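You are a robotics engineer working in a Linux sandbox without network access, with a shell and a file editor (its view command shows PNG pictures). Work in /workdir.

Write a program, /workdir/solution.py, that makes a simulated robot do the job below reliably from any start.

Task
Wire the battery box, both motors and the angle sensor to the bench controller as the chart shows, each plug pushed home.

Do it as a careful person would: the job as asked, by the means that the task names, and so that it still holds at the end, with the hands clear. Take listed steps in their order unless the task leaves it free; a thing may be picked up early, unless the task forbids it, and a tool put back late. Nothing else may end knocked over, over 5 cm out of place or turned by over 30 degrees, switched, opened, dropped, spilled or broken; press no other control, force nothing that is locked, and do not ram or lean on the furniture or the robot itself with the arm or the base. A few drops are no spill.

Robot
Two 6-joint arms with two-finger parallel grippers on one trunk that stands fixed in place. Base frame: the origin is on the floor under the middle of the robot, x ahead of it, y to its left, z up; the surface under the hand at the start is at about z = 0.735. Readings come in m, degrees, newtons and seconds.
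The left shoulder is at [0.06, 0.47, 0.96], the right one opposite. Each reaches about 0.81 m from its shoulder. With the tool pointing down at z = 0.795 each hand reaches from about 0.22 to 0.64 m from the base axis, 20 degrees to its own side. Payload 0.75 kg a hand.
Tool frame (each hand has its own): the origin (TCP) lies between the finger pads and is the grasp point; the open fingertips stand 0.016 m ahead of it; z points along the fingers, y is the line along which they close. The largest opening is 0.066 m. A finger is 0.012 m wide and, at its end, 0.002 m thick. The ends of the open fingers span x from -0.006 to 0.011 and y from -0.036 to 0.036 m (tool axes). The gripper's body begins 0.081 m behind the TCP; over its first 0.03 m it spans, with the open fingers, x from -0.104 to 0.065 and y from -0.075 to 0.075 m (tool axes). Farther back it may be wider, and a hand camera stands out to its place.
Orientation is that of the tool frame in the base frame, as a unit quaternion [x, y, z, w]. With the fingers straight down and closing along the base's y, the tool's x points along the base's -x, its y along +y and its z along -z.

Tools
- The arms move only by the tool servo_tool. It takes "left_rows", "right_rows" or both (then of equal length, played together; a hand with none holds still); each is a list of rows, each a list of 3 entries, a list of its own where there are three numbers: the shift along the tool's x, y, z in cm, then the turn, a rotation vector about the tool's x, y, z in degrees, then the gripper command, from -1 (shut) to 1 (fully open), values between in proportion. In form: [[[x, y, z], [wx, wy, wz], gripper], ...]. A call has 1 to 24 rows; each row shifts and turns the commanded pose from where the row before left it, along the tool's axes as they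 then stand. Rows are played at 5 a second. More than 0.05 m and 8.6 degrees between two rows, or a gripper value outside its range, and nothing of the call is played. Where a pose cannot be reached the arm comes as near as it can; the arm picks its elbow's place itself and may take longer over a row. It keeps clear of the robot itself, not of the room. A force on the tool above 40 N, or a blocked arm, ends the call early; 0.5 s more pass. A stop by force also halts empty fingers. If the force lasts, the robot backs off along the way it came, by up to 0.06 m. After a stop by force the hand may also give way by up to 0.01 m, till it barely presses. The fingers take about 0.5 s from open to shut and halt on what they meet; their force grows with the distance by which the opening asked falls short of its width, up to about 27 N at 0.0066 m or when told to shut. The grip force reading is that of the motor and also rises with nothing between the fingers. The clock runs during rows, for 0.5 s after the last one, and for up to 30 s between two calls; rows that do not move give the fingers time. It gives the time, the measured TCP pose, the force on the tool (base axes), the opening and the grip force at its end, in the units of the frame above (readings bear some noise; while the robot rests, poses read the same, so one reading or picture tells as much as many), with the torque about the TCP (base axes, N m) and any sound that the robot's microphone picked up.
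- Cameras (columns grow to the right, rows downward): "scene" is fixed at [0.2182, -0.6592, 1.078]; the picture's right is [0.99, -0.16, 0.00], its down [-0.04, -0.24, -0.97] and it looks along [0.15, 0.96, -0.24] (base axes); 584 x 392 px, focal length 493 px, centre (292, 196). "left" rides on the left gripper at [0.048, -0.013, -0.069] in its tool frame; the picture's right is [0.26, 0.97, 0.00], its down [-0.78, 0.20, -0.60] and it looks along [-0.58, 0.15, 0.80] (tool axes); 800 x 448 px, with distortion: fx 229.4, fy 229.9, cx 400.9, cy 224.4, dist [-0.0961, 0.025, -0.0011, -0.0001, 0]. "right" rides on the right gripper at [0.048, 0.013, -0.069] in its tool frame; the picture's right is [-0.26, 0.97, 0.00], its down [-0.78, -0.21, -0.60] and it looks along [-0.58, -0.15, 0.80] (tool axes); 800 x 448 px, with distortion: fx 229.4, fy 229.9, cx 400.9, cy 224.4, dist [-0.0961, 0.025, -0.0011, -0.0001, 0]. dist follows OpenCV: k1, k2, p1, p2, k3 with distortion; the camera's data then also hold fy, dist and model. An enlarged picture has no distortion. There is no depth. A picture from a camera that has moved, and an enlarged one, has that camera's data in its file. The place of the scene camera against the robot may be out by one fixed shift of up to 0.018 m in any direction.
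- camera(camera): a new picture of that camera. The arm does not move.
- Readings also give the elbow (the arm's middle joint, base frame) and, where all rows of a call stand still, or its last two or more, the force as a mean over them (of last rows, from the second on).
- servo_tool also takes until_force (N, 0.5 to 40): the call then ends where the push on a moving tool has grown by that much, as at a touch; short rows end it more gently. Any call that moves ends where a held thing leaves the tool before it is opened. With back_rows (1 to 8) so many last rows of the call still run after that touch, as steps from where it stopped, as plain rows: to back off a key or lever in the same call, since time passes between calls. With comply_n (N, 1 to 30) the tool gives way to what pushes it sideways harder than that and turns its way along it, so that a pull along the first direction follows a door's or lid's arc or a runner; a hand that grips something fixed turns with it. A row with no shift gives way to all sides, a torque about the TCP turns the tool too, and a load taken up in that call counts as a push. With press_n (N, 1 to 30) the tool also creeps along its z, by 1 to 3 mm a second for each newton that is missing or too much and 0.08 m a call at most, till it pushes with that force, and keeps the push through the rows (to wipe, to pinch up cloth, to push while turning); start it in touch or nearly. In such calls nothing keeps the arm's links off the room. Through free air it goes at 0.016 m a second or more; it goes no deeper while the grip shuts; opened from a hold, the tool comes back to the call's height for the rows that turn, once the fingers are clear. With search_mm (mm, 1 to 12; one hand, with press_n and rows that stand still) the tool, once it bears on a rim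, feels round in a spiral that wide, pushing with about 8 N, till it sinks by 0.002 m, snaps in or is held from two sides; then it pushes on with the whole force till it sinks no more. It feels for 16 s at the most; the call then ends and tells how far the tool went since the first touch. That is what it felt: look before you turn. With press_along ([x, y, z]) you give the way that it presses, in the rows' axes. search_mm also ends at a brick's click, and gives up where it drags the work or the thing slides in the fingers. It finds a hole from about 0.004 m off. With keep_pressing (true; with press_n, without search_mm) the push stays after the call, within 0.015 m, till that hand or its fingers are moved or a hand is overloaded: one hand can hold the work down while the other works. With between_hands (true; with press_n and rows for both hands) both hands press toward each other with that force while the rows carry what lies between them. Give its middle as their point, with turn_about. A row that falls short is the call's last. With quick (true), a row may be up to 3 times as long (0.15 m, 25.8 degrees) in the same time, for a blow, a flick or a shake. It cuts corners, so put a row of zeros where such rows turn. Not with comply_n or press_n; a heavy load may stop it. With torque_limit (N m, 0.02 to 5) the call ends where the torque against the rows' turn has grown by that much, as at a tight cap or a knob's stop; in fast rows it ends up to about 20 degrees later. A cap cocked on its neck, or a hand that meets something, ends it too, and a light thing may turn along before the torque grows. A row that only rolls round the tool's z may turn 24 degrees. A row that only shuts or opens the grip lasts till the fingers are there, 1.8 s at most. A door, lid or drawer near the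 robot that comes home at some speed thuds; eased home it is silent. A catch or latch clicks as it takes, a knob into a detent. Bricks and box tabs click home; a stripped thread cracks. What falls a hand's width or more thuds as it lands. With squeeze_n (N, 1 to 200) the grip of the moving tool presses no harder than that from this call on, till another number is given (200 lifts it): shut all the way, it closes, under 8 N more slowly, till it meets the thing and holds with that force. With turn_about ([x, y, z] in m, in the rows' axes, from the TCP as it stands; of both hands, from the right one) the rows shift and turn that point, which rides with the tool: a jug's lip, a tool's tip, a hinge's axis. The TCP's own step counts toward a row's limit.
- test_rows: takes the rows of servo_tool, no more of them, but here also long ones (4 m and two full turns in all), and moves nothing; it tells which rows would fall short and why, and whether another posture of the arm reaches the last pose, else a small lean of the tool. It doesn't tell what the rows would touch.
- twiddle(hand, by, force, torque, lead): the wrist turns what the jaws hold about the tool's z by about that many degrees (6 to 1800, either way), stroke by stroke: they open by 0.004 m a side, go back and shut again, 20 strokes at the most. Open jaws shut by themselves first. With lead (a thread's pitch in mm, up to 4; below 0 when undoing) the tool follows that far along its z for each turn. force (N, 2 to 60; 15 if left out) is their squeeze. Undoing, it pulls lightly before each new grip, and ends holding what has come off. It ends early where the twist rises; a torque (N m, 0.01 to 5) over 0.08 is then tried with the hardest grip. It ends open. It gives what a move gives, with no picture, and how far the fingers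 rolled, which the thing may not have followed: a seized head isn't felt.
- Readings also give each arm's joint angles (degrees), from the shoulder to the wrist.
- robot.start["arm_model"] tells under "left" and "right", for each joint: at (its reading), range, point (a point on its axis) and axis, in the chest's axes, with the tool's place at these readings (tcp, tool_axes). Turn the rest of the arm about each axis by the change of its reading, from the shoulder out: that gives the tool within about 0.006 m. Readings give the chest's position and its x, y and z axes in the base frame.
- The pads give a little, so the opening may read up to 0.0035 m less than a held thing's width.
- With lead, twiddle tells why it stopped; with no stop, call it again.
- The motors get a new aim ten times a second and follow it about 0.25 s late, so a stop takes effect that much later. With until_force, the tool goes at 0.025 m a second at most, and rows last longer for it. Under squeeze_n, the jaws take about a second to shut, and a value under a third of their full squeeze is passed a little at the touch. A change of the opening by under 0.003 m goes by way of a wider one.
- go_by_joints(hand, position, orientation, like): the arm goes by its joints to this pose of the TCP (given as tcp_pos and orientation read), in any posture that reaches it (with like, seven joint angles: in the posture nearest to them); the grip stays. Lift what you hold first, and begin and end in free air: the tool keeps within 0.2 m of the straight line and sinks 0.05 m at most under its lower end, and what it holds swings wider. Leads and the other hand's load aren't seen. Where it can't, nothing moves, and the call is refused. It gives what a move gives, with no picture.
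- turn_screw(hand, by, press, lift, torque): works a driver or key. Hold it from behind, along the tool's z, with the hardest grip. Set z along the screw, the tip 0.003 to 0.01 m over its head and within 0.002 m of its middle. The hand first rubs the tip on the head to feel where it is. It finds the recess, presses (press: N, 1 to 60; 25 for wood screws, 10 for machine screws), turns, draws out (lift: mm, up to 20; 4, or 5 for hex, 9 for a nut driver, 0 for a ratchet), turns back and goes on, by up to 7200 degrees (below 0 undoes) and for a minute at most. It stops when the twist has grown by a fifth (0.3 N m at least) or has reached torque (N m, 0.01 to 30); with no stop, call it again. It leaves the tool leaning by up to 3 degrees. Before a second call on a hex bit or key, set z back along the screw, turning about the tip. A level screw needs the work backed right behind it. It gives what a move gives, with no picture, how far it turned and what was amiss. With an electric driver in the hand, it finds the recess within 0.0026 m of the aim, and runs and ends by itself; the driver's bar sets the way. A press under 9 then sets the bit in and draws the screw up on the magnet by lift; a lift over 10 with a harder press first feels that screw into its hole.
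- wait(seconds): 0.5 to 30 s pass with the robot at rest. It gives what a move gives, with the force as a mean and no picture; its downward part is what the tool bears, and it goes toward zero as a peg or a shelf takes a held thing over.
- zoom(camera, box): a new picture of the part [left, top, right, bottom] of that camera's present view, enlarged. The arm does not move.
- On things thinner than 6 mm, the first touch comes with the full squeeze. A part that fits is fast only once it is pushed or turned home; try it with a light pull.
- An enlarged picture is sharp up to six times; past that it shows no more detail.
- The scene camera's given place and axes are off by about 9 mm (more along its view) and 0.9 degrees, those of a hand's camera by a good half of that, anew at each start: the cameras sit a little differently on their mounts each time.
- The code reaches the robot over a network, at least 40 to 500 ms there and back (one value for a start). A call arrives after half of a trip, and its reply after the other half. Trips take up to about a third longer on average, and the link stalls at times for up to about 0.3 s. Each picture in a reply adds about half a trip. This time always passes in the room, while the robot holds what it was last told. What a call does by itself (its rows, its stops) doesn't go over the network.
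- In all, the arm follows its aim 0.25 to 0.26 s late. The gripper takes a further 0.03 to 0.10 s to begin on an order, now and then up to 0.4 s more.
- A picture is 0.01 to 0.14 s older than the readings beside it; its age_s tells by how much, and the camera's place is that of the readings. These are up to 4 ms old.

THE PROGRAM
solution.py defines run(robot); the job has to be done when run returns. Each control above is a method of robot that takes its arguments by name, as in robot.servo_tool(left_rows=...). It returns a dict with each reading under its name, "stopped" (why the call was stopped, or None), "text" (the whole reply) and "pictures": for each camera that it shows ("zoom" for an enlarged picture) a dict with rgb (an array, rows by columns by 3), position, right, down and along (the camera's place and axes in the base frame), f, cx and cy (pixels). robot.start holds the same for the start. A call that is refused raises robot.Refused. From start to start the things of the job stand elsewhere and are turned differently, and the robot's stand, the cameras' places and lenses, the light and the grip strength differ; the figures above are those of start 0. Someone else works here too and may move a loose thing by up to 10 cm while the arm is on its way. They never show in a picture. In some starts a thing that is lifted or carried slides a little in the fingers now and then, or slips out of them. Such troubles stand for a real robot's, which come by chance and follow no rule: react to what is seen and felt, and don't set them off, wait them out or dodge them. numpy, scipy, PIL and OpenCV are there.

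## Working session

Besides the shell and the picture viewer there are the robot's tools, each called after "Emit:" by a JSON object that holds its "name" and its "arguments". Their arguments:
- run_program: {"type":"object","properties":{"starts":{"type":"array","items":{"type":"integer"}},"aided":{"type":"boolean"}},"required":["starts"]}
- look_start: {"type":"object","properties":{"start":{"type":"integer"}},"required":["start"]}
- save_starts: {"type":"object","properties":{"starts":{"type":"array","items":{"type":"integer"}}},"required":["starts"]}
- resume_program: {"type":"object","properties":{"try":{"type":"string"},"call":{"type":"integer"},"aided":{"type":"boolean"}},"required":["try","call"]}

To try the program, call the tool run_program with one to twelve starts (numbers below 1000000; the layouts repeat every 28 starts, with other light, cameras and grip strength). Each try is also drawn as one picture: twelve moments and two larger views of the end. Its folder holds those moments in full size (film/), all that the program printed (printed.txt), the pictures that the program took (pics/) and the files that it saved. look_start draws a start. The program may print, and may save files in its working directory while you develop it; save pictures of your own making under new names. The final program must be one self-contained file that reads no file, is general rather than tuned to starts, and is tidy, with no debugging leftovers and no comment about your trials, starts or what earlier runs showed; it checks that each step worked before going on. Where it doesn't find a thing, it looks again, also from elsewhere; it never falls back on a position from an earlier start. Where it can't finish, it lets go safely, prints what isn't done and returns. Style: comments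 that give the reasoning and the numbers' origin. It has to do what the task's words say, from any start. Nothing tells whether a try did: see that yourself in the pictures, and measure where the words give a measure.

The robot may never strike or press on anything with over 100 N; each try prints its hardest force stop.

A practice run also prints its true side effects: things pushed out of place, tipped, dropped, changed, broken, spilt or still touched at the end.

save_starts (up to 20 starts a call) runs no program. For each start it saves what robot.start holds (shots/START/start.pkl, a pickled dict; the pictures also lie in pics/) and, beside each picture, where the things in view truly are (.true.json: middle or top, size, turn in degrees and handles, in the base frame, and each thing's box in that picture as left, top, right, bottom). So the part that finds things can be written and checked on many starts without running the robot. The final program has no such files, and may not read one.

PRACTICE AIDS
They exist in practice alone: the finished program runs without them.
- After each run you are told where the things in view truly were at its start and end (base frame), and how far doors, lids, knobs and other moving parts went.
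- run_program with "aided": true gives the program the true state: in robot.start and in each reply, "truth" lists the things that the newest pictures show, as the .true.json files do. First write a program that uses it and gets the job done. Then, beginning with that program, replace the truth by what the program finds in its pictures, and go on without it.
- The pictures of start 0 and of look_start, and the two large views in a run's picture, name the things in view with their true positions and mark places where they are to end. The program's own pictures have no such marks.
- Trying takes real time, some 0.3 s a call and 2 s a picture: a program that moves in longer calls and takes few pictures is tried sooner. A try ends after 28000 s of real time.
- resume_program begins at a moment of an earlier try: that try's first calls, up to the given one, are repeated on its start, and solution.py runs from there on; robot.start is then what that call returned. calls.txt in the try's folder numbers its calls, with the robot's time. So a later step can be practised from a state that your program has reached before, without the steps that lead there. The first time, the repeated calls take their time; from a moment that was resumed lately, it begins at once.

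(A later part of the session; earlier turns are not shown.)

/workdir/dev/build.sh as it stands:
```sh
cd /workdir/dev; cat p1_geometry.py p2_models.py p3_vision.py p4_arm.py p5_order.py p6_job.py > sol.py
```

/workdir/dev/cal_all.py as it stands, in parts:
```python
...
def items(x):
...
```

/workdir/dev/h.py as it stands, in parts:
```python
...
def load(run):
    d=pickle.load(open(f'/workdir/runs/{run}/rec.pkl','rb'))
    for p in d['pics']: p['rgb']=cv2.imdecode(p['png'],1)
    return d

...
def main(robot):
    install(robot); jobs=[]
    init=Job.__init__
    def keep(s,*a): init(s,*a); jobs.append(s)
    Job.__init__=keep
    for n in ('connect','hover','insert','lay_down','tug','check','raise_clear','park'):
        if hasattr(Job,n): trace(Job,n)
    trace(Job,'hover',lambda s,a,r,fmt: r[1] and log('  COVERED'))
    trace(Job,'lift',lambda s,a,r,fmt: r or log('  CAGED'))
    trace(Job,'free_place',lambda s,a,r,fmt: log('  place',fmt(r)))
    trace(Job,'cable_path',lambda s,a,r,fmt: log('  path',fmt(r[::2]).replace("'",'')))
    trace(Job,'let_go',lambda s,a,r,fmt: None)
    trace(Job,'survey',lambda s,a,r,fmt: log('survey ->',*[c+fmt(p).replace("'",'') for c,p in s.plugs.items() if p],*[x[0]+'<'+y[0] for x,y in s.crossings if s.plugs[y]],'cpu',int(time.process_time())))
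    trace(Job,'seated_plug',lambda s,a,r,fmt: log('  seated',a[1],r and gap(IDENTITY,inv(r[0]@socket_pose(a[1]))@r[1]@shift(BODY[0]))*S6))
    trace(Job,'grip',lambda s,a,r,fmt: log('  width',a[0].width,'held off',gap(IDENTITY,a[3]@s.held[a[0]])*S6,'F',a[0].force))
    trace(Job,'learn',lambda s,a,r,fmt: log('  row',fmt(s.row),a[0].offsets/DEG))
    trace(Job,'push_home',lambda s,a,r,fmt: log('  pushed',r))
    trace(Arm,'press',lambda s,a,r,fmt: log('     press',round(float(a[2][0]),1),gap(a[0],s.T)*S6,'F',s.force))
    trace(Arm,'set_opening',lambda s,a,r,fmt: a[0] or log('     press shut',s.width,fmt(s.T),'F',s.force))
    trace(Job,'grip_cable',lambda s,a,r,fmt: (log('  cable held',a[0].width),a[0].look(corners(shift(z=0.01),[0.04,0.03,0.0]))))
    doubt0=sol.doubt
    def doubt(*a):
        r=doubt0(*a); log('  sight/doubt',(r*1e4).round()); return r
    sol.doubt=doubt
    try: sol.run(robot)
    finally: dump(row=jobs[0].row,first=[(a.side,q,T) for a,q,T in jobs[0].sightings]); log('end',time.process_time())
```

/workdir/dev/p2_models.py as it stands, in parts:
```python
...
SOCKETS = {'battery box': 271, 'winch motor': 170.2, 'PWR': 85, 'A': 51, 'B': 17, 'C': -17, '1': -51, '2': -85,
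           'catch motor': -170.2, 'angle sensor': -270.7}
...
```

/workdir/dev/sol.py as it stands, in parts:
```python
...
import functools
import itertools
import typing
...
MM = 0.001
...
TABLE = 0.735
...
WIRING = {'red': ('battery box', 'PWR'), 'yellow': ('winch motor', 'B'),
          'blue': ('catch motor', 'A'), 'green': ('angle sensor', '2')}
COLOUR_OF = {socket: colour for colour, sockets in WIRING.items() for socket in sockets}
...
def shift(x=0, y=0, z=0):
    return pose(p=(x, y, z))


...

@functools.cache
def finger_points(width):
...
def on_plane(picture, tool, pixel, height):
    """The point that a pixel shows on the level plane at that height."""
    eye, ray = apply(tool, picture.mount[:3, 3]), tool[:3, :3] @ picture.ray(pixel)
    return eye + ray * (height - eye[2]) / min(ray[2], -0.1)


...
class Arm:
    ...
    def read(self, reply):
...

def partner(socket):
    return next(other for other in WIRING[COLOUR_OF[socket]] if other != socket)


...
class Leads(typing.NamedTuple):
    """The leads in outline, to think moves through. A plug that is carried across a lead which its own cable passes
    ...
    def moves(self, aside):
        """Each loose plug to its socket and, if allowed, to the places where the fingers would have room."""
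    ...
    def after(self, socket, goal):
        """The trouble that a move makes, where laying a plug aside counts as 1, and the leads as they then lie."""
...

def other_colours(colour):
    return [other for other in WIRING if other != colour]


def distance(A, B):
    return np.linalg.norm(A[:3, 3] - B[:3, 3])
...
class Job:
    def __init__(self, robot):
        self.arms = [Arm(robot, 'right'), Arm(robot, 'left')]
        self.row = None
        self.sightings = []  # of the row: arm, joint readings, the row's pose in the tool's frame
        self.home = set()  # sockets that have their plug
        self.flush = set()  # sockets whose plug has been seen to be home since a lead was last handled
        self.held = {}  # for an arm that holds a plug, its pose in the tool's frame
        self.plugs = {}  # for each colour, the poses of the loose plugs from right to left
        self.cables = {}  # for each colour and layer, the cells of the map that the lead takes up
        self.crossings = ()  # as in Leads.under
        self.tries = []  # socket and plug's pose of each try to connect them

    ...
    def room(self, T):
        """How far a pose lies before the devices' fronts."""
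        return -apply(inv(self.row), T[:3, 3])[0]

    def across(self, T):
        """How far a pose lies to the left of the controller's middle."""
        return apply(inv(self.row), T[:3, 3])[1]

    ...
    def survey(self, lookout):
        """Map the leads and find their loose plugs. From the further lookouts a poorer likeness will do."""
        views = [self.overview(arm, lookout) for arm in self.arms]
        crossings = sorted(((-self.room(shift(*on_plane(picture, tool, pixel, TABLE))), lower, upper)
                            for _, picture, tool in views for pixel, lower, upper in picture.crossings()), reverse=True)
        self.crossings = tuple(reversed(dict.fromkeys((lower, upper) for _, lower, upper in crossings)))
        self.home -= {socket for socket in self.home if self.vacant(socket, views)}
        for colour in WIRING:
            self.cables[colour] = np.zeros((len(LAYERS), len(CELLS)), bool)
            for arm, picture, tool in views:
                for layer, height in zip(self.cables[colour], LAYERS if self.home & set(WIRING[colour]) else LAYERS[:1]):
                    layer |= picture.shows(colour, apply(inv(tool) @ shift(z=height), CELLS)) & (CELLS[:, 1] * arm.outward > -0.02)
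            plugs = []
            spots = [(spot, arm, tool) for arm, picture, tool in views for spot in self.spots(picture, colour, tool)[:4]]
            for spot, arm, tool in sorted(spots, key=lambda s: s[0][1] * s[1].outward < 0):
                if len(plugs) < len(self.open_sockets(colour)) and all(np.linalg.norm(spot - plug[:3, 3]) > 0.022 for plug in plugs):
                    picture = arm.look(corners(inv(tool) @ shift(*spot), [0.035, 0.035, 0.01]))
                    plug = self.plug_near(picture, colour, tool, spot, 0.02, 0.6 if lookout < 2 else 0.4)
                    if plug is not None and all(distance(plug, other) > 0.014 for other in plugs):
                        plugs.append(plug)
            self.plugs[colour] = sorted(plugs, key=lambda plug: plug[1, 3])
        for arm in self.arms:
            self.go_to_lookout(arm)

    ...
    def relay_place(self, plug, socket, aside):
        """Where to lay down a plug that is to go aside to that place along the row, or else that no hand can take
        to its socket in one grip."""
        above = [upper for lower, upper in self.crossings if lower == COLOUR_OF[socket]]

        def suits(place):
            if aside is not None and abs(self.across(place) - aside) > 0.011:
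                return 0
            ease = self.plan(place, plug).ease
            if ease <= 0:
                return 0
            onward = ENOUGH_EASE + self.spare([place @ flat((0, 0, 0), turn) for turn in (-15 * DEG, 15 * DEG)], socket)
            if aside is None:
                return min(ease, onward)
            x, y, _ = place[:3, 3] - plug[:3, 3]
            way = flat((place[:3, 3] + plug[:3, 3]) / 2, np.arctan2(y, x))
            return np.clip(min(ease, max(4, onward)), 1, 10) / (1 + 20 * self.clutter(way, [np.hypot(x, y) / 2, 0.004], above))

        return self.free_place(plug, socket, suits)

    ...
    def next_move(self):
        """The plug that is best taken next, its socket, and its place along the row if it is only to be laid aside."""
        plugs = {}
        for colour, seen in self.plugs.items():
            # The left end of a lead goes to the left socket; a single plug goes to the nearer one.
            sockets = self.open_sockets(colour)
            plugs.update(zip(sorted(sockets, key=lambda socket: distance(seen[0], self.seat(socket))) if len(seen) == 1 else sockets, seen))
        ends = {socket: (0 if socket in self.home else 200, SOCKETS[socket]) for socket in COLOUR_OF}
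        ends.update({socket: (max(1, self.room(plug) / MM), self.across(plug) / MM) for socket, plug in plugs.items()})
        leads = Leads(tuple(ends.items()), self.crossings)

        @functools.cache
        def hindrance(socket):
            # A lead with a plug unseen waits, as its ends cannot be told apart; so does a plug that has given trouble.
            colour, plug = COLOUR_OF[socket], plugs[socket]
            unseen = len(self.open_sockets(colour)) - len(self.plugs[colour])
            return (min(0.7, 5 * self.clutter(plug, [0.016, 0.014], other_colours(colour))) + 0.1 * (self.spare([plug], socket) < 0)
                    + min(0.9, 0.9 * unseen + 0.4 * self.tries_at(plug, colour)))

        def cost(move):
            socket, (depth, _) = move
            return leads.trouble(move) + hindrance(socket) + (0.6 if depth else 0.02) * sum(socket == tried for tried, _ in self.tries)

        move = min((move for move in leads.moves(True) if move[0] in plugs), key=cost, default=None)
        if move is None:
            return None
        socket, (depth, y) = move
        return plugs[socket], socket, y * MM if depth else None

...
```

```bash
cd /workdir/dev; grep -n "SOCKETS" -A3 p2_models.py | head -8; cat > order3.py <<'EOF'
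import pickle,time,typing,functools,sys,heapq
from sol import *
L=pickle.load(open('lay.pkl','rb')); C={c[0]:c for c in WIRING}
X={0:'yb',1:'yg',3:'rb',5:'rb gy',6:'yg yb',9:'yb',10:'br',11:'yb',13:'gy yg',14:'rb',16:'gy',20:'yb',22:'yg',24:'yb',25:'yb',26:'br'}
for n in map(int,sys.argv[1:]):
    rx,ry,d,cr=L[n]; ends={}
    for c,ps in d.items():
        for (x,y,a),s in zip(ps,sorted(WIRING[c],key=SOCKETS.get)): ends[s]=(-x,y)
    s=Leads(tuple(ends.items()),tuple((C[k[0]],C[k[1]]) for k in X.get(n,'').split())); t=time.time()
    q=[(0,0,s,())]; seen=set(); k=0; shown=0
    while q and time.time()-t<100:
        c,_,s,path=heapq.heappop(q)
        if s in seen: continue
        seen.add(s)
        if not any(e[1][0] for e in s.ends):
            print(n,f'{c:.1f}',' '.join(path),f'{time.time()-t:.0f}s'); break
        for m in s.moves(True):
            d,s2=s.after(*m); k+=1
            if c+d<5.5: heapq.heappush(q,(c+d,k,s2,path+(m[0][:3]+(f'>{m[1][1]}' if m[1][0] else '')+(f'({d:.1f})' if d>.3 else ''),)))
    else: print(n,'none',c)
EOF
python order3.py 6 9 & python order3.py 1 13 14 5; wait
```

```text
10:SOCKETS = {'battery box': 271, 'winch motor': 170.2, 'PWR': 85, 'A': 51, 'B': 17, 'C': -17, '1': -51, '2': -85,
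11-           'catch motor': -170.2, 'angle sensor': -270.7}
12-ROUND = ('battery box', 'PWR')  # 6.4 mm across; the others are 13 x 9 mm
13-
--
58:    return shift(0, SOCKETS[name] * MM, 30 * MM)
59-
60-
6 3.6 PWR bat ang 2>-200(1.1) cat A>-100(1.2) win(0.8) A B 2 4s
9 3.2 win(1.2) cat A(0.3) B(0.3) PWR bat ang 2(1.3) 2s
1 3.2 ang 2>-175(1.1) win cat>-25(1.3) B 2 cat A PWR bat 3s
13 2.8 2 win cat>-25(1.3) B(0.9) ang cat A PWR bat 1s
14 2.8 cat(0.4) A>-100(1.2) PWR bat win(0.6) A B 2 ang 2s
5 3.1 PWR bat win(0.4) cat>-25(1.3) B ang 2 cat A(0.8) 1s
```

```bash
cd /workdir/dev; cat > p5_order.py <<'EOF'
# ---------------------------------------------------------------- the order of work

SPAN = 260  # mm along the row; a plug that is taken farther than that from its other end drags that along
BULGE = 35  # mm; a lead's bow is so much wider on each side than its ends lie apart


def partner(socket):
    return next(other for other in WIRING[COLOUR_OF[socket]] if other != socket)


def outward(socket):
    """1 for the left one of a lead's sockets, -1 for the right one."""
    return 1 if SOCKETS[socket] > SOCKETS[partner(socket)] else -1


class Leads(typing.NamedTuple):
    """The leads in outline, to think moves through; each end of a lead goes by its socket's name. A plug that is
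    carried across a lead which its own cable passes under winds the two together, and may pull that lead out.
    At times a plug has to be laid aside to avoid this."""
    ends: tuple  # each end, with how far its plug lies before the devices (0 if home) and to the left, in mm
    crossings: tuple  # pairs of ends whose cables cross, the lower one first; those nearest to the devices come last

    def moves(self, aside):
        """Each loose plug to its socket and, if allowed, to the places where the fingers would have room."""
        ends = dict(self.ends)
        for socket in (socket for socket, (depth, _) in self.ends if depth):
            yield socket, (0, SOCKETS[socket])
            for goal in range(-250, 251, 25) if aside else ():
                if 65 < (goal - ends[partner(socket)][1]) * outward(socket) < SPAN and all(abs(goal - y) > 40 for _, y in ends.values()):
                    yield socket, (100, goal)

    def after(self, socket, goal):
        """The trouble that a move makes, where laying a plug aside counts as 1, and the leads as they then lie."""
        ends, colour = dict(self.ends), COLOUR_OF[socket]
        (depth, start), (trail_depth, trail) = ends[socket], ends[partner(socket)]
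        way, dragged = abs(goal[1] - start), min(max(trail, goal[1] - SPAN), goal[1] + SPAN) if trail_depth else trail
        ends[socket], ends[partner(socket)] = goal, (trail_depth, dragged)
        trouble = (goal[0] > 0) * (1 + way / 1000) + 0.5 * (abs(goal[1] - trail) < 65)
        trouble += 1.5 * ((trail - start) * (trail - goal[1]) < 0)  # past its other end, the lead would get a curl
        # A cable hangs from its socket in a bow 170 mm deep, and is high enough to get between the fingers for half of that.
        nearest = min((abs(start - y + outward(end) * 0.0022 * depth ** 2) for end, (out, y) in self.ends if not out), default=45)
        trouble += (1.4 if depth < 80 else 0.8 if depth < 160 else 0) * min(1, max(0, 45 - nearest) / 20)
        kept = [pair for pair in self.crossings if colour not in map(COLOUR_OF.get, pair)]
        for lead in other_colours(colour):
            crossings = [pair for pair in self.crossings if set(map(COLOUR_OF.get, pair)) == {colour, lead}]
            plugged = sum(ends[end][0] == 0 for end in WIRING[lead])
            under = any(COLOUR_OF[lower] == colour for lower, _ in crossings)
            trouble += 0.04 * (plugged == 1) + 0.16 * under
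            for end in sorted(WIRING[lead], key=lambda end: abs(ends[end][1] - start)):
                out, y = ends[end]
                if (y - start) * (y - goal[1]) < 0:
                    if under and crossings[-1] == (end, socket):
                        crossings.pop()  # this unwinds them
                    elif under or not crossings:
                        trouble += under * (1 + plugged)
                        crossings.append((end, socket))
                if out and dragged != trail and min(trail, dragged) - 25 < y < max(trail, dragged) + 25:
                    trouble += 0.4  # the trailing plug would run into a loose one
            wound = len({COLOUR_OF[lower] for lower, _ in crossings}) > 1
            trouble += wound * way / 200  # leads that are wound together drag each other along
            spans = [sorted(ends[end][1] for end in WIRING[each]) for each in (colour, lead)]
            if wound or goal[0] or max(spans[0][0], spans[1][0]) < min(spans[0][1], spans[1][1]) + 2 * BULGE:
                kept += crossings
        return trouble, Leads(tuple(ends.items()), tuple(sorted(kept, key=lambda pair: sorted(map(COLOUR_OF.get, pair)))))

    def best_move(self, first):
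        """How the way of least trouble begins. First gives each move that may be the first, with what more it costs."""
        ways, seen, count = [], set(), itertools.count()
        for move, more in first.items():
            trouble, leads = self.after(*move)
            heapq.heappush(ways, (trouble + more, next(count), leads, move, 1))
        while ways:
            so_far, _, leads, move, steps = heapq.heappop(ways)
            if not any(depth for _, (depth, _) in leads.ends):
                return move
            if leads not in seen:
                seen.add(leads)
                # What comes later is less sure, and counts less. A long search goes on without laying more plugs aside.
                for onward in leads.moves(aside=len(seen) < 5000):
                    trouble, then = leads.after(*onward)
                    heapq.heappush(ways, (so_far + 0.97 ** steps * trouble, next(count), then, move, steps + 1))
        return None

EOF
python - <<'EOF'
s=open('p6_job.py').read()
s=s.replace('''def other_colours(colour):
    return [other for other in WIRING if other != colour]


''','')
a=s.index("        crossings = sorted(((-self.room"); b=s.index("        self.home -= {socket for")
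s=s[:a]+'''        self.crossings = [(shift(*on_plane(picture, tool, pixel, TABLE)), lower, upper)
                          for _, picture, tool in views for pixel, lower, upper in picture.crossings()]
'''+s[b:]
s=s.replace("self.crossings = ()  # as in Leads.under","self.crossings = []  # of the leads: place, lower lead, upper lead")
s=s.replace("above = [upper for lower, upper in self.crossings if lower == COLOUR_OF[socket]]","above = {upper for _, lower, upper in self.crossings if lower == COLOUR_OF[socket]}")
a=s.index("        leads = Leads(tuple(ends.items())"); b=s.index("        @functools.cache")
s=s[:a]+'''        crossings = [tuple(min(WIRING[colour], key=lambda end: abs(ends[end][1] * MM - self.across(place))) for colour in pair)
                     for place, *pair in sorted(self.crossings, key=lambda crossing: -self.room(crossing[0]))]
        leads = Leads(tuple(ends.items()), tuple(dict.fromkeys(crossings)))

'''+s[b:]
a=s.index("        def cost(move):"); b=s.index("        if move is None:")
s=s[:a]+'''        tried = [socket for socket, _ in self.tries]
        move = leads.best_move({(socket, goal): hindrance(socket) + (0.6 if goal[0] else 0.02) * tried.count(socket)
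                                for socket, goal in leads.moves(aside=True) if socket in plugs})
'''+s[b:]
open('p6_job.py','w').write(s)
s=open('p5_order.py').read()
s=s.replace('''def partner(socket):''','''def other_colours(colour):
    return [other for other in WIRING if other != colour]


def partner(socket):''')
open('p5_order.py','w').write(s)
s=open('p1_geometry.py').read()
s=s.replace("import itertools","import heapq\nimport itertools")
open('p1_geometry.py','w').write(s)
s=open('h.py').read()
s=s.replace("*[x[0]+'<'+y[0] for x,y in s.crossings if s.plugs[y]]","*dict.fromkeys(x[0]+'<'+y[0] for _,x,y in sorted(s.crossings,key=lambda c:c[0][0,3]))")
open('h.py','w').write(s)
EOF
cat > order2.py <<'EOF'
import pickle,time,typing,functools,sys
from sol import *
L=pickle.load(open('lay.pkl','rb')); C={c[0]+str(i+1):s for c in WIRING for i,s in enumerate(sorted(WIRING[c],key=SOCKETS.get))}
X={0:'y1b2',1:'y1g2',3:'r2b2',5:'r1b2 g2y1',6:'y1g2 y2b1',9:'y2b1',10:'b2r1',11:'y1b2',13:'g2y1 y1g2',14:'r1b2',16:'g2y1',20:'y2b1',22:'y1g2',24:'y2b1',25:'y2b2',26:'b2r1'}
for n in (list(map(int,sys.argv[1:])) or sorted(L)):
    rx,ry,d,cr=L[n]; ends={}
    for c,ps in d.items():
        for (x,y,a),s in zip(ps,sorted(WIRING[c],key=SOCKETS.get)): ends[s]=(-x,y)
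    s=Leads(tuple(ends.items()),tuple((C[k[:2]],C[k[2:]]) for k in X.get(n,'').split())); out=[]; t=time.time(); tot=0
    while any(e[1][0] for e in s.ends) and len(out)<14:
        m=s.best_move({m:0 for m in s.moves(True)}); c,s=s.after(*m); tot+=c
        out.append(m[0][:3]+(f'>{m[1][1]}' if m[1][0] else '')+(f'({c:.1f})' if c>.3 else ''))
    print(n,ry,X.get(n,''),':',' '.join(out),f'| {tot:.1f} {time.time()-t:.1f}s')
EOF
sh build.sh; python order2.py
```

```text
0 115 y1b2 : A ang cat 2 win B(1.0) PWR bat | 1.4 0.4s
1 9 y1g2 : ang 2>-175(1.1) win cat>-25(1.3) B 2 cat A PWR bat | 3.0 3.6s
2 10  : win cat>-25(1.3) B 2 ang cat A PWR bat | 1.6 0.7s
3 67 r2b2 : PWR bat cat A>-50(1.3) win A B ang 2 | 2.3 0.8s
4 17  : win B 2 ang cat(0.8) A PWR bat | 0.9 0.1s
5 12 r1b2 g2y1 : PWR bat win(0.4) cat>-25(1.3) B ang 2 cat A(0.8) | 2.9 1.0s
6 18 y1g2 y2b1 : PWR bat ang 2>-200(1.1) cat A>-100(1.2) win(0.8) A B 2 | 3.4 2.1s
7 21  : win cat>-25(1.3) B 2 ang cat A PWR bat | 1.6 0.5s
8 15  : win B ang 2 cat(0.6) A PWR bat | 0.8 0.1s
9 16 y2b1 : cat win>0(1.2) A>-50(1.1) win A B(0.3) PWR bat ang 2(1.3) | 4.2 5.1s
10 65 b2r1 : win cat>-25(1.4) B ang 2 cat(0.7) A(0.3) PWR bat | 2.8 1.9s
11 65 y1b2 : cat win A B PWR bat 2 ang | 0.4 0.1s
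12 69  : win cat>-25(1.3) B 2 ang cat A PWR bat | 1.6 1.4s
13 71 g2y1 y1g2 : 2 ang win cat>-25(1.3) B(0.8) cat A PWR bat | 2.7 2.9s
14 70 r1b2 : cat(0.4) A>-100(1.2) PWR bat win(0.6) A B 2 ang | 2.6 2.1s
15 71  : cat A>-100(1.2) win(0.6) A B PWR bat 2 ang | 2.0 1.7s
16 10 g2y1 : win(0.4) cat>-25(1.3) B ang 2 cat A(0.5) PWR bat | 2.3 1.3s
17 4  : win B 2 ang cat(0.4) A(1.0) bat PWR | 1.5 0.7s
18 6  : 2 ang A>200(1.1) win cat B A PWR bat | 1.3 0.9s
19 15  : cat A>-50(1.1) win A B PWR bat 2 ang | 1.5 0.5s
20 8 y2b1 : 2 ang cat(0.4) A win(0.5) B PWR bat | 1.0 0.1s
22 -38 y1g2 : ang win cat>-25(1.3) B 2 cat A PWR bat | 1.7 0.6s
23 -81  : win cat>-25(1.3) B ang 2 cat A bat PWR | 1.9 0.9s
24 -91 y2b1 : 2 ang cat(0.4) A win B PWR bat | 0.7 0.1s
25 19 y2b2 : PWR bat cat A>-50(1.1) win A B(0.6) 2 ang | 1.9 0.9s
26 -91 b2r1 : win cat>-25(1.4) B ang 2 cat(0.3) A PWR bat | 1.9 0.9s
27 17  : win(0.4) cat>-25(1.2) B ang 2 cat A PWR bat | 2.0 1.0s
```

Emit:
{"name": "run_program", "arguments": {"starts": [85,90,93,97,98,99,103,87,109,102,89,84], "aided": true}}

```text
start 85: the program ran to its end; ended at 671 s after 437 calls; force stops 0; side effects: none; picture: runs/032_start85/film.png
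truly, at the start (base frame, m): red lead middle [0.351, 0.349, 0.738]; red plug middle [0.466, 0.35, 0.742], turned -116.0 degrees; red plug middle [0.42, 0.257, 0.742], turned -116.0 degrees; yellow lead middle [0.347, -0.068, 0.74]; yellow plug middle [0.417, -0.01, 0.742], turned -65.0 degrees; yellow plug middle [0.461, -0.105, 0.742], turned -65.0 degrees; blue lead middle [0.347, 0.139, 0.738]; blue plug middle [0.416, 0.046, 0.742], turned -117.0 degrees; blue plug middle [0.464, 0.138, 0.742], turned -117.0 degrees; green lead middle [0.268, -0.093, 0.738]; green plug middle [0.357, -0.167, 0.742], turned -103.0 degrees; green plug middle [0.381, -0.066, 0.742], turned -103.0 degrees; fork post middle [0.404, 0.505, 0.8], turned -90.0 degrees
truly, at the end (base frame, m): red lead middle [0.423, 0.192, 0.75]; red plug middle [0.52, 0.285, 0.766], turned -90.0 degrees; red plug middle [0.519, 0.1, 0.765], turned -90.0 degrees; yellow lead middle [0.43, 0.128, 0.75]; yellow plug middle [0.521, 0.185, 0.765], turned -90.0 degrees; yellow plug middle [0.521, 0.032, 0.765], turned -89.0 degrees; blue lead middle [0.43, -0.045, 0.75]; blue plug middle [0.521, -0.155, 0.765], turned -90.0 degrees; blue plug middle [0.521, 0.066, 0.766], turned -90.0 degrees; green lead middle [0.424, -0.163, 0.749]; green plug middle [0.521, -0.255, 0.765], turned -89.0 degrees; green plug middle [0.521, -0.07, 0.765], turned -90.0 degrees; fork post middle [0.404, 0.505, 0.8], turned -90.0 degrees
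All eight plugs are home.

start 90: the program ran to its end; ended at 580 s after 416 calls; force stops 0; side effects: none; picture: runs/032_start90/film.png
truly, at the start (base frame, m): red lead middle [0.313, 0.237, 0.738]; red plug middle [0.407, 0.304, 0.742], turned -82.0 degrees; red plug middle [0.422, 0.201, 0.742], turned -82.0 degrees; yellow lead middle [0.331, -0.077, 0.738]; yellow plug middle [0.44, -0.031, 0.742], turned -92.0 degrees; yellow plug middle [0.43, -0.134, 0.742], turned -94.0 degrees; blue lead middle [0.358, -0.021, 0.739]; blue plug middle [0.461, -0.076, 0.742], turned -93.0 degrees; blue plug middle [0.462, 0.027, 0.742], turned -91.0 degrees; green lead middle [0.253, -0.147, 0.738]; green plug middle [0.355, -0.199, 0.742], turned -90.0 degrees; green plug middle [0.36, -0.096, 0.742], turned -89.0 degrees; fork post middle [0.404, 0.505, 0.8], turned -90.0 degrees
truly, at the end (base frame, m): red lead middle [0.424, 0.193, 0.749]; red plug middle [0.52, 0.285, 0.765], turned -90.0 degrees; red plug middle [0.52, 0.1, 0.765], turned -90.0 degrees; yellow lead middle [0.421, 0.11, 0.749]; yellow plug middle [0.521, 0.185, 0.765], turned -90.0 degrees; yellow plug middle [0.521, 0.032, 0.765], turned -90.0 degrees; blue lead middle [0.43, -0.044, 0.749]; blue plug middle [0.521, -0.155, 0.765], turned -91.0 degrees; blue plug middle [0.521, 0.066, 0.765], turned -90.0 degrees; green lead middle [0.424, -0.164, 0.748]; green plug middle [0.521, -0.255, 0.765], turned -90.0 degrees; green plug middle [0.521, -0.07, 0.764], turned -90.0 degrees; fork post middle [0.404, 0.505, 0.8], turned -90.0 degrees
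All eight plugs are home.

start 93: the program ran to its end; ended at 785 s after 517 calls; force stops 0; side effects: none; picture: runs/032_start93/film.png
truly, at the start (base frame, m): red lead middle [0.33, 0.32, 0.738]; red plug middle [0.438, 0.359, 0.742], turned -97.0 degrees; red plug middle [0.425, 0.256, 0.742], turned -97.0 degrees; yellow lead middle [0.284, -0.036, 0.738]; yellow plug middle [0.4, -0.036, 0.742], turned -117.0 degrees; yellow plug middle [0.354, -0.129, 0.742], turned -117.0 degrees; blue lead middle [0.26, 0.049, 0.739]; blue plug middle [0.373, 0.022, 0.742], turned -76.0 degrees; blue plug middle [0.35, 0.124, 0.742], turned -77.0 degrees; green lead middle [0.314, -0.184, 0.738]; green plug middle [0.389, -0.272, 0.742], turned -114.0 degrees; green plug middle [0.432, -0.177, 0.742], turned -114.0 degrees; fork post middle [0.354, 0.505, 0.8], turned -90.0 degrees
truly, at the end (base frame, m): red lead middle [0.374, 0.192, 0.75]; red plug middle [0.47, 0.285, 0.765], turned -90.0 degrees; red plug middle [0.47, 0.1, 0.765], turned -90.0 degrees; yellow lead middle [0.371, 0.11, 0.749]; yellow plug middle [0.471, 0.185, 0.765], turned -89.0 degrees; yellow plug middle [0.471, 0.032, 0.765], turned -90.0 degrees; blue lead middle [0.379, -0.043, 0.749]; blue plug middle [0.471, -0.154, 0.764], turned -92.0 degrees; blue plug middle [0.471, 0.066, 0.765], turned -89.0 degrees; green lead middle [0.374, -0.165, 0.749]; green plug middle [0.472, -0.255, 0.765], turned -90.0 degrees; green plug middle [0.471, -0.07, 0.765], turned -91.0 degrees; fork post middle [0.354, 0.505, 0.8], turned -90.0 degrees
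Trying again: the green plug does not go into socket 2.
All eight plugs are home.

start 97: the program ran to its end; ended at 744 s after 434 calls; force stops 0; side effects: none; picture: runs/032_start97/film.png
truly, at the start (base frame, m): red lead middle [0.306, 0.373, 0.738]; red plug middle [0.409, 0.423, 0.742], turned -91.0 degrees; red plug middle [0.407, 0.319, 0.742], turned -91.0 degrees; yellow lead middle [0.295, -0.064, 0.739]; yellow plug middle [0.367, 0.028, 0.742], turned -65.0 degrees; yellow plug middle [0.41, -0.067, 0.742], turned -65.0 degrees; blue lead middle [0.315, 0.143, 0.738]; blue plug middle [0.426, 0.109, 0.742], turned -81.0 degrees; blue plug middle [0.409, 0.211, 0.742], turned -81.0 degrees; green lead middle [0.257, -0.122, 0.738]; green plug middle [0.322, -0.216, 0.742], turned -119.0 degrees; green plug middle [0.375, -0.127, 0.742], turned -116.0 degrees; fork post middle [0.354, 0.555, 0.8], turned -90.0 degrees
truly, at the end (base frame, m): red lead middle [0.374, 0.241, 0.752]; red plug middle [0.469, 0.335, 0.766], turned -89.0 degrees; red plug middle [0.469, 0.15, 0.765], turned -89.0 degrees; yellow lead middle [0.371, 0.159, 0.749]; yellow plug middle [0.471, 0.235, 0.765], turned -90.0 degrees; yellow plug middle [0.471, 0.082, 0.765], turned -90.0 degrees; blue lead middle [0.379, 0.005, 0.75]; blue plug middle [0.471, -0.105, 0.765], turned -91.0 degrees; blue plug middle [0.471, 0.116, 0.765], turned -89.0 degrees; green lead middle [0.374, -0.113, 0.748]; green plug middle [0.471, -0.205, 0.765], turned -89.0 degrees; green plug middle [0.471, -0.02, 0.765], turned -90.0 degrees
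All eight plugs are home.

start 98: the program ran to its end; ended at 660 s after 445 calls; force stops 0; side effects: none; picture: runs/032_start98/film.png
truly, at the start (base frame, m): red lead middle [0.246, 0.19, 0.738]; red plug middle [0.336, 0.261, 0.742], turned -79.0 degrees; red plug middle [0.356, 0.159, 0.742], turned -79.0 degrees; yellow lead middle [0.304, 0.005, 0.738]; yellow plug middle [0.42, 0.015, 0.742], turned -111.0 degrees; yellow plug middle [0.382, -0.082, 0.742], turned -111.0 degrees; blue lead middle [0.319, 0.151, 0.739]; blue plug middle [0.428, 0.112, 0.742], turned -83.0 degrees; blue plug middle [0.415, 0.215, 0.742], turned -83.0 degrees; green lead middle [0.27, -0.173, 0.738]; green plug middle [0.362, -0.244, 0.742], turned -101.0 degrees; green plug middle [0.382, -0.142, 0.742], turned -101.0 degrees; fork post middle [0.354, 0.555, 0.8], turned -90.0 degrees; throwing ball middle [0.354, 0.627, 0.769], turned 90.0 degrees; wiring chart middle [0.71, 0.124, 0.868], turned -88.0 degrees
truly, at the end (base frame, m): red lead middle [0.374, 0.243, 0.748]; red plug middle [0.47, 0.335, 0.765], turned -90.0 degrees; red plug middle [0.47, 0.15, 0.765], turned -90.0 degrees; yellow lead middle [0.371, 0.158, 0.749]; yellow plug middle [0.471, 0.235, 0.765], turned -90.0 degrees; yellow plug middle [0.471, 0.082, 0.764], turned -90.0 degrees; blue lead middle [0.38, 0.006, 0.749]; blue plug middle [0.471, -0.105, 0.765], turned -90.0 degrees; blue plug middle [0.471, 0.116, 0.765], turned -90.0 degrees; green lead middle [0.374, -0.114, 0.749]; green plug middle [0.471, -0.206, 0.765], turned -88.0 degrees; green plug middle [0.471, -0.02, 0.765], turned -90.0 degrees
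Trying again: the left arm was stopped: stopped in row 1 (left hand): the held thing left the tool; the commanded pose is now the measured one.
All eight plugs are home.

start 99: the program ran to its end; ended at 662 s after 446 calls; force stops 0; side effects: none; picture: runs/032_start99/film.png
truly, at the start (base frame, m): red lead middle [0.243, 0.322, 0.738]; red plug middle [0.349, 0.367, 0.742], turned -94.0 degrees; red plug middle [0.342, 0.264, 0.742], turned -94.0 degrees; yellow lead middle [0.32, 0.006, 0.738]; yellow plug middle [0.434, 0.027, 0.742], turned -106.0 degrees; yellow plug middle [0.405, -0.073, 0.742], turned -106.0 degrees; blue lead middle [0.269, 0.132, 0.738]; blue plug middle [0.385, 0.125, 0.742], turned -67.0 degrees; blue plug middle [0.344, 0.22, 0.742], turned -67.0 degrees; green lead middle [0.323, -0.281, 0.738]; green plug middle [0.44, -0.282, 0.742], turned -64.0 degrees; green plug middle [0.394, -0.189, 0.742], turned -64.0 degrees; fork post middle [0.354, 0.555, 0.8], turned -90.0 degrees
truly, at the end (base frame, m): red lead middle [0.373, 0.243, 0.751]; red plug middle [0.469, 0.335, 0.765], turned -90.0 degrees; red plug middle [0.468, 0.15, 0.766], turned -90.0 degrees; yellow lead middle [0.371, 0.157, 0.749]; yellow plug middle [0.471, 0.235, 0.765], turned -89.0 degrees; yellow plug middle [0.471, 0.082, 0.765], turned -90.0 degrees; blue lead middle [0.379, 0.005, 0.753]; blue plug middle [0.471, -0.105, 0.765], turned -90.0 degrees; blue plug middle [0.471, 0.116, 0.765], turned -90.0 degrees; green lead middle [0.374, -0.113, 0.748]; green plug middle [0.471, -0.205, 0.765], turned -90.0 degrees; green plug middle [0.471, -0.02, 0.765], turned -89.0 degrees
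Trying again: the blue plug has slid too far in the fingers.
All eight plugs are home.

start 103: the program ran to its end; ended at 704 s after 492 calls; force stops 0; side effects: none; picture: runs/032_start103/film.png
truly, at the start (base frame, m): red lead middle [0.383, 0.353, 0.738]; red plug middle [0.497, 0.362, 0.742], turned -112.0 degrees; red plug middle [0.458, 0.266, 0.742], turned -112.0 degrees; yellow lead middle [0.354, -0.047, 0.738]; yellow plug middle [0.458, 0.005, 0.742], turned -90.0 degrees; yellow plug middle [0.458, -0.099, 0.742], turned -90.0 degrees; blue lead middle [0.311, 0.109, 0.738]; blue plug middle [0.415, 0.059, 0.742], turned -89.0 degrees; blue plug middle [0.414, 0.163, 0.742], turned -89.0 degrees; green lead middle [0.286, -0.278, 0.738]; green plug middle [0.4, -0.302, 0.742], turned -75.0 degrees; green plug middle [0.373, -0.201, 0.742], turned -75.0 degrees
truly, at the end (base frame, m): red lead middle [0.423, 0.192, 0.751]; red plug middle [0.519, 0.285, 0.765], turned -90.0 degrees; red plug middle [0.519, 0.1, 0.765], turned -90.0 degrees; yellow lead middle [0.421, 0.109, 0.748]; yellow plug middle [0.521, 0.185, 0.765], turned -89.0 degrees; yellow plug middle [0.521, 0.032, 0.766], turned -90.0 degrees; blue lead middle [0.429, -0.045, 0.75]; blue plug middle [0.521, -0.155, 0.765], turned -91.0 degrees; blue plug middle [0.521, 0.066, 0.765], turned -89.0 degrees; green lead middle [0.424, -0.163, 0.749]; green plug middle [0.521, -0.255, 0.765], turned -90.0 degrees; green plug middle [0.521, -0.07, 0.765], turned -90.0 degrees; fork post middle [0.404, 0.505, 0.8], turned -90.0 degrees
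All eight plugs are home.

start 87: the program ran to its end; ended at 597 s after 428 calls; force stops 0; side effects: none; picture: runs/032_start87/film.png
truly, at the start (base frame, m): red lead middle [0.323, 0.175, 0.738]; red plug middle [0.407, 0.252, 0.742], turned -76.0 degrees; red plug middle [0.436, 0.151, 0.742], turned -75.0 degrees; yellow lead middle [0.241, -0.024, 0.738]; yellow plug middle [0.321, 0.061, 0.742], turned -70.0 degrees; yellow plug middle [0.357, -0.037, 0.742], turned -70.0 degrees; blue lead middle [0.248, 0.152, 0.739]; blue plug middle [0.36, 0.106, 0.742], turned -92.0 degrees; blue plug middle [0.344, 0.203, 0.742], turned -92.0 degrees; green lead middle [0.285, -0.198, 0.738]; green plug middle [0.402, -0.198, 0.742], turned -64.0 degrees; green plug middle [0.356, -0.105, 0.742], turned -64.0 degrees; fork post middle [0.354, 0.555, 0.8], turned -90.0 degrees
truly, at the end (base frame, m): red lead middle [0.374, 0.242, 0.748]; red plug middle [0.47, 0.335, 0.765], turned -90.0 degrees; red plug middle [0.47, 0.15, 0.765], turned -90.0 degrees; yellow lead middle [0.371, 0.158, 0.75]; yellow plug middle [0.471, 0.235, 0.765], turned -90.0 degrees; yellow plug middle [0.471, 0.082, 0.765], turned -90.0 degrees; blue lead middle [0.38, 0.006, 0.751]; blue plug middle [0.471, -0.105, 0.765], turned -91.0 degrees; blue plug middle [0.471, 0.116, 0.765], turned -90.0 degrees; green lead middle [0.374, -0.112, 0.749]; green plug middle [0.471, -0.205, 0.765], turned -90.0 degrees; green plug middle [0.471, -0.02, 0.765], turned -90.0 degrees
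All eight plugs are home.

start 109: the program ran to its end; ended at 591 s after 414 calls; force stops 1, the hardest at 40 N; side effects: none; picture: runs/032_start109/film.png
truly, at the start (base frame, m): red lead middle [0.326, 0.26, 0.738]; red plug middle [0.425, 0.319, 0.742], turned -86.0 degrees; red plug middle [0.431, 0.215, 0.742], turned -86.0 degrees; yellow lead middle [0.254, -0.018, 0.738]; yellow plug middle [0.367, 0.009, 0.742], turned -103.0 degrees; yellow plug middle [0.344, -0.092, 0.742], turned -103.0 degrees; blue lead middle [0.318, -0.023, 0.739]; blue plug middle [0.437, -0.012, 0.742], turned -55.0 degrees; blue plug middle [0.377, 0.073, 0.742], turned -55.0 degrees; green lead middle [0.252, -0.298, 0.738]; green plug middle [0.369, -0.302, 0.742], turned -65.0 degrees; green plug middle [0.325, -0.207, 0.742], turned -65.0 degrees; fork post middle [0.354, 0.505, 0.8], turned -90.0 degrees; wiring chart middle [0.707, -0.098, 0.868], turned -93.0 degrees
truly, at the end (base frame, m): red lead middle [0.374, 0.193, 0.749]; red plug middle [0.469, 0.285, 0.765], turned -91.0 degrees; red plug middle [0.469, 0.1, 0.766], turned -90.0 degrees; yellow lead middle [0.371, 0.109, 0.75]; yellow plug middle [0.471, 0.185, 0.765], turned -90.0 degrees; yellow plug middle [0.471, 0.032, 0.766], turned -90.0 degrees; blue lead middle [0.379, -0.039, 0.75]; blue plug middle [0.471, -0.154, 0.765], turned -93.0 degrees; blue plug middle [0.471, 0.066, 0.765], turned -90.0 degrees; green lead middle [0.374, -0.163, 0.749]; green plug middle [0.471, -0.255, 0.765], turned -90.0 degrees; green plug middle [0.471, -0.07, 0.765], turned -90.0 degrees; fork post middle [0.354, 0.505, 0.8], turned -90.0 degrees
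Trying again: the left arm was stopped: stopped in row 4 (left hand): the force on the tool passed its limit at 40 N (the readings are from after the stop); the commanded pose is now the measured one.
All eight plugs are home.

start 102: the program ran to its end; ended at 590 s after 409 calls; force stops 0; side effects: none; picture: runs/032_start102/film.png
truly, at the start (base frame, m): red lead middle [0.292, 0.243, 0.738]; red plug middle [0.349, 0.342, 0.742], turned -57.0 degrees; red plug middle [0.406, 0.255, 0.742], turned -57.0 degrees; yellow lead middle [0.265, 0.083, 0.738]; yellow plug middle [0.386, 0.085, 0.742], turned -110.0 degrees; yellow plug middle [0.337, 0.001, 0.742], turned -112.0 degrees; blue lead middle [0.268, 0.085, 0.739]; blue plug middle [0.386, 0.039, 0.742], turned -89.0 degrees; blue plug middle [0.356, 0.15, 0.742], turned -86.0 degrees; green lead middle [0.258, -0.241, 0.738]; green plug middle [0.353, -0.309, 0.742], turned -99.0 degrees; green plug middle [0.369, -0.206, 0.742], turned -99.0 degrees; fork post middle [0.354, 0.505, 0.8], turned -90.0 degrees
truly, at the end (base frame, m): red lead middle [0.373, 0.193, 0.75]; red plug middle [0.469, 0.285, 0.765], turned -91.0 degrees; red plug middle [0.469, 0.1, 0.764], turned -91.0 degrees; yellow lead middle [0.371, 0.109, 0.749]; yellow plug middle [0.471, 0.185, 0.765], turned -89.0 degrees; yellow plug middle [0.471, 0.033, 0.765], turned -92.0 degrees; blue lead middle [0.38, -0.044, 0.749]; blue plug middle [0.471, -0.155, 0.765], turned -90.0 degrees; blue plug middle [0.471, 0.066, 0.765], turned -90.0 degrees; green lead middle [0.374, -0.163, 0.748]; green plug middle [0.471, -0.255, 0.765], turned -89.0 degrees; green plug middle [0.471, -0.07, 0.765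], turned -90.0 degrees; fork post middle [0.354, 0.505, 0.8], turned -90.0 degrees
All eight plugs are home.

start 89: the program ran to its end; ended at 651 s after 483 calls; force stops 0; side effects: none; picture: runs/032_start89/film.png
truly, at the start (base frame, m): red lead middle [0.298, 0.149, 0.738]; red plug middle [0.395, 0.208, 0.742], turned -86.0 degrees; red plug middle [0.405, 0.104, 0.742], turned -86.0 degrees; yellow lead middle [0.294, -0.129, 0.739]; yellow plug middle [0.377, -0.048, 0.742], turned -71.0 degrees; yellow plug middle [0.409, -0.147, 0.742], turned -73.0 degrees; blue lead middle [0.258, 0.112, 0.739]; blue plug middle [0.361, 0.057, 0.742], turned -91.0 degrees; blue plug middle [0.363, 0.161, 0.742], turned -91.0 degrees; green lead middle [0.303, -0.158, 0.738]; green plug middle [0.4, -0.203, 0.742], turned -83.0 degrees; green plug middle [0.414, -0.097, 0.742], turned -83.0 degrees; fork post middle [0.354, 0.505, 0.8], turned -90.0 degrees; throwing ball middle [0.354, 0.577, 0.769], turned 90.0 degrees
truly, at the end (base frame, m): red lead middle [0.374, 0.193, 0.749]; red plug middle [0.469, 0.285, 0.765], turned -90.0 degrees; red plug middle [0.469, 0.1, 0.766], turned -91.0 degrees; yellow lead middle [0.371, 0.107, 0.749]; yellow plug middle [0.471, 0.185, 0.765], turned -89.0 degrees; yellow plug middle [0.471, 0.032, 0.765], turned -90.0 degrees; blue lead middle [0.38, -0.044, 0.75]; blue plug middle [0.471, -0.155, 0.765], turned -90.0 degrees; blue plug middle [0.471, 0.066, 0.765], turned -91.0 degrees; green lead middle [0.374, -0.163, 0.748]; green plug middle [0.471, -0.255, 0.765], turned -90.0 degrees; green plug middle [0.471, -0.07, 0.765], turned -90.0 degrees; fork post middle [0.354, 0.505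, 0.8], turned -90.0 degrees
All eight plugs are home.

start 84: the program ran to its end; ended at 572 s after 389 calls; force stops 0; side effects: none; picture: runs/032_start84/film.png
truly, at the start (base frame, m): red lead middle [0.343, 0.463, 0.738]; red plug middle [0.456, 0.483, 0.742], turned -107.0 degrees; red plug middle [0.425, 0.384, 0.742], turned -107.0 degrees; yellow lead middle [0.251, 0.174, 0.738]; yellow plug middle [0.362, 0.208, 0.742], turned -99.0 degrees; yellow plug middle [0.345, 0.106, 0.742], turned -99.0 degrees; blue lead middle [0.328, 0.069, 0.742]; blue plug middle [0.44, 0.021, 0.742], turned -82.0 degrees; blue plug middle [0.425, 0.124, 0.742], turned -82.0 degrees; green lead middle [0.239, -0.086, 0.738]; green plug middle [0.355, -0.089, 0.742], turned -65.0 degrees; green plug middle [0.311, 0.005, 0.742], turned -65.0 degrees; fork post middle [0.354, 0.605, 0.8], turned -90.0 degrees; wiring chart middle [0.733, 0.064, 0.868], turned -89.0 degrees; throwing ball middle [0.354, 0.677, 0.769], turned 90.0 degrees
truly, at the end (base frame, m): red lead middle [0.374, 0.292, 0.751]; red plug middle [0.47, 0.385, 0.765], turned -90.0 degrees; red plug middle [0.47, 0.2, 0.765], turned -90.0 degrees; yellow lead middle [0.371, 0.212, 0.749]; yellow plug middle [0.471, 0.285, 0.765], turned -90.0 degrees; yellow plug middle [0.471, 0.132, 0.766], turned -90.0 degrees; blue lead middle [0.379, 0.062, 0.751]; blue plug middle [0.471, -0.055, 0.765], turned -91.0 degrees; blue plug middle [0.471, 0.165, 0.765], turned -88.0 degrees; green lead middle [0.374, -0.063, 0.749]; green plug middle [0.471, -0.155, 0.764], turned -89.0 degrees; green plug middle [0.471, 0.03, 0.765], turned -90.0 degrees
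Trying again: the yellow plug is not seen between the fingers.
All eight plugs are home.
```

```bash
cd /workdir/dev; mkdir -p old32; cp p*_*.py sol.py old32/; python summ.py '032_*'
```

```text
032_84  A ang cat 2 win PWR bat B? B |+ 389
032_85  ang win_ win 2 B>75_ cat_ B cat A PWR bat | 437
032_87  bat PWR win ang 2 cat>-25_ B cat_ cat A | 428
032_89  bat PWR cat>0_ win_ win B ang 2 cat A |+ 483
032_90  bat PWR ang 2>-200_ cat A>-100_ win A_ A B 2 | 416
032_93  cat A>-100_ win A_ A ang PWR bat 2?_ 2 B | 517
032_97  2 ang win cat>-25_ B cat_ cat A PWR bat |+ 434
032_98  win? bat PWR cat>0_ A win B 2 ang cat_ cat | 445
032_99  win cat>-25_ B 2 ang cat_ cat A?_ PWR bat A |+ 446
032_102  2 ang A>175_ win cat_ cat B A PWR bat |+ 409
032_103  cat_ A>200_ win cat_ A cat B PWR bat 2 ang | 492
032_109  bat PWR cat A>-50_ win A 2 ang B? B |+ 414
rounds,tugs,relays,pops,troubles,repush,calls [125, 0, 26, 0, 5, 6, 5310]
```

```bash
cd /workdir/dev; cat brief.sh; grep -n "force on the tool" ../runs/032_start109/log.txt | head -2; n=$(grep -n "force on the tool" ../runs/032_start109/log.txt | head -1 | cut -d: -f1); sed -n "$((n-22)),$((n+8))p" ../runs/032_start109/log.txt | cut -c1-170; echo; n=$(grep -n "left the tool" ../runs/032_start98/log.txt | head -1 | cut -d: -f1); sed -n "$((n-26)),$((n+6))p" ../runs/032_start98/log.txt | cut -c1-170
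```

```text
grep -v "press \|find_plug\|sight/\|grip/\|hover/\|  row \|overview/row\|seated_plug/\|find_mount\|find_row\|heard: snap\|TROUBLE in connect\| hover \| insert \|  width\| check \|pushed True" $1/log.txt | sed 's/ 742\]/]/g; s/; the commanded pose is now the measured one//g; s/\[.stopped in row.*//' | cut -c1-${2:-170}
321:[333]    ! stopped in row 4 (left hand): the force on the tool passed its limit at 40 N (the readings are from after the stop); the commanded pose is now the measured one ['stopped in row 4 (left hand): the force on the tool passed its limit at 40 N (the readings are from after the stop); the commanded pose is now the measured one']
322:[333] TROUBLE in set_opening the left arm was stopped: stopped in row 4 (left hand): the force on the tool passed its limit at 40 N (the readings are from after the stop); the commanded pose is now the measured one
[310]      press 2.0 [-0.1 -0.1  0.2 -0.4 -0.1  0.1] F [-7.3 -2.3  0.9]
[311]      press 4.0 [-0.5 -1.  -0.8 -0.6  0.1  0.2] F [-8.1 -0.2 -0.8]
[312]      press 5.0 [-3.6 -0.5 -0.7 -0.9  0.3  0.3] F [-14.6  -3.4   2.2]
[313]      press 8.0 [-2.8 -0.6 -0.9 -0.9  0.5  0.8] F [-16.3  -1.9   1.5]
[314]      press 11.0 [-0.4 -0.3 -1.1 -0.9  0.   0.9] F [-15.6   1.   -1.5]
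[315]    ! None ['heard: snap']
[315]      press 14.0 [ 0.7 -0.2 -1.  -1.  -0.1  1.1] F [-14.5   2.8  -7.2]
[316]      press 8.0 [ 1.2 -0.6 -0.8 -0.8 -0.2  0.8] F [-8.8  0.5 -8.7]
[317]      press -4.0 [ 0.  -1.3 -0.7 -0.1  0.1 -0.4] F [ 4.4 -1.2 -3.8]
[318]      press 0.0 [ 0.  -1.1 -0.7 -0.1  0.1 -0.4] F [ 0.2 -1.8 -6. ]
[320]   pushed True
[323]   overview/row: 269/271 change [ 1.8  0.7  1.3 -0.2 -0.2 -0.4]
[324]   overview/row: 202/204 change [-2.2 -1.8  3.8 -0.  -0.4 -0.3]
[325]   find_plug/plug: 59/90 change [-1.3 -0.3 -2.7 -0.5  6.7  5.9]
[325]   find_plug/plug: 57/89 change [-0.2 -0.6 -0.9  0.  -1.8  0.9]
[325]   find_plug/plug: 83/91 change [-1.5  0.4 -3.9  2.5 12.5  9. ]
[325]   find_plug/plug: 77/84 change [-1.   0.8 -4.6  8.4 -1.7  0.3]
[325] survey -> yellow[[361 -59 743]@-66] r<y y<b b<g cpu 77
[325] connect [361 -59 743]@-66 B None
[325] hover left yellow [361 -59 743]@-66 0.489
[327]   hover/plug: 102/111 change [ 2.6  1.8 -1.2  2.7 -5.3 -6.2]
[330]   grip/plug: 86/116 change [-0.2 -0.1  0.  -0.6 -2.7 -0.4]
[333]    ! stopped in row 4 (left hand): the force on the tool passed its limit at 40 N (the readings are from after the stop); the commanded pose is now the measured one
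[333] TROUBLE in set_opening the left arm was stopped: stopped in row 4 (left hand): the force on the tool passed its limit at 40 N (the readings are from after the stop)
[333] TROUBLE in grip the left arm was stopped: stopped in row 4 (left hand): the force on the tool passed its limit at 40 N (the readings are from after the stop); the c
[333] TROUBLE in connect the left arm was stopped: stopped in row 4 (left hand): the force on the tool passed its limit at 40 N (the readings are from after the stop); th
[339]   overview/row: 210/212 change [ 2.   0.5  0.7 -0.2 -0.2 -0.4]
[341]   overview/row: 142/143 change [-0.5  1.4  1.   0.3 -0.2 -0.1]
[342]   find_plug/plug: 105/123 change [-2.4  1.9 -3.  -0.9  0.3  3.7]
[342]   find_plug/plug: 91/123 change [ 0.2 -0.4 -0.7  0.7 -0.   0. ]
[342]   find_plug/plug: 103/123 change [-3.3  3.7 -6.7 -0.8 -1.2  3. ]
sed: invalid option -- '1'
Usage: sed [OPTION]... {script-only-if-no-other-script} [input-file]...

  -n, --quiet, --silent
                 suppress automatic printing of pattern space
      --debug
                 annotate program execution
  -e script, --expression=script
                 add the script to the commands to be executed
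  -f script-file, --file=script-file
                 add the contents of script-file to the commands to be executed
  --follow-symlinks
                 follow symlinks when processing in place
  -i[SUFFIX], --in-place[=SUFFIX]
                 edit files in place (makes backup if SUFFIX supplied)
  -l N, --line-length=N
                 specify the desired line-wrap length for the 'l' command
  --posix
                 disable all GNU extensions.
  -E, -r, --regexp-extended
                 use extended regular expressions in the script
                 (for portability use POSIX -E).
  -s, --separate
                 consider files as separate rather than as a single,
                 continuous long stream.
      --sandbox
                 operate in sandbox mode (disable e/r/w commands).
  -u, --unbuffered
                 load minimal amounts of data from the input files and flush
                 the output buffers more often
  -z, --null-data
                 separate lines by NUL characters
      --help     display this help and exit
      --version  output version information and exit

If no -e, --expression, -f, or --file option is given, then the first
non-option argument is taken as the sed script to interpret.  All
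remaining arguments are names of input files; if no input files are
specified, then the standard input is read.

GNU sed home page: <https://www.gnu.org/software/sed/>.
General help using GNU software: <https://www.gnu.org/gethelp/>.
```

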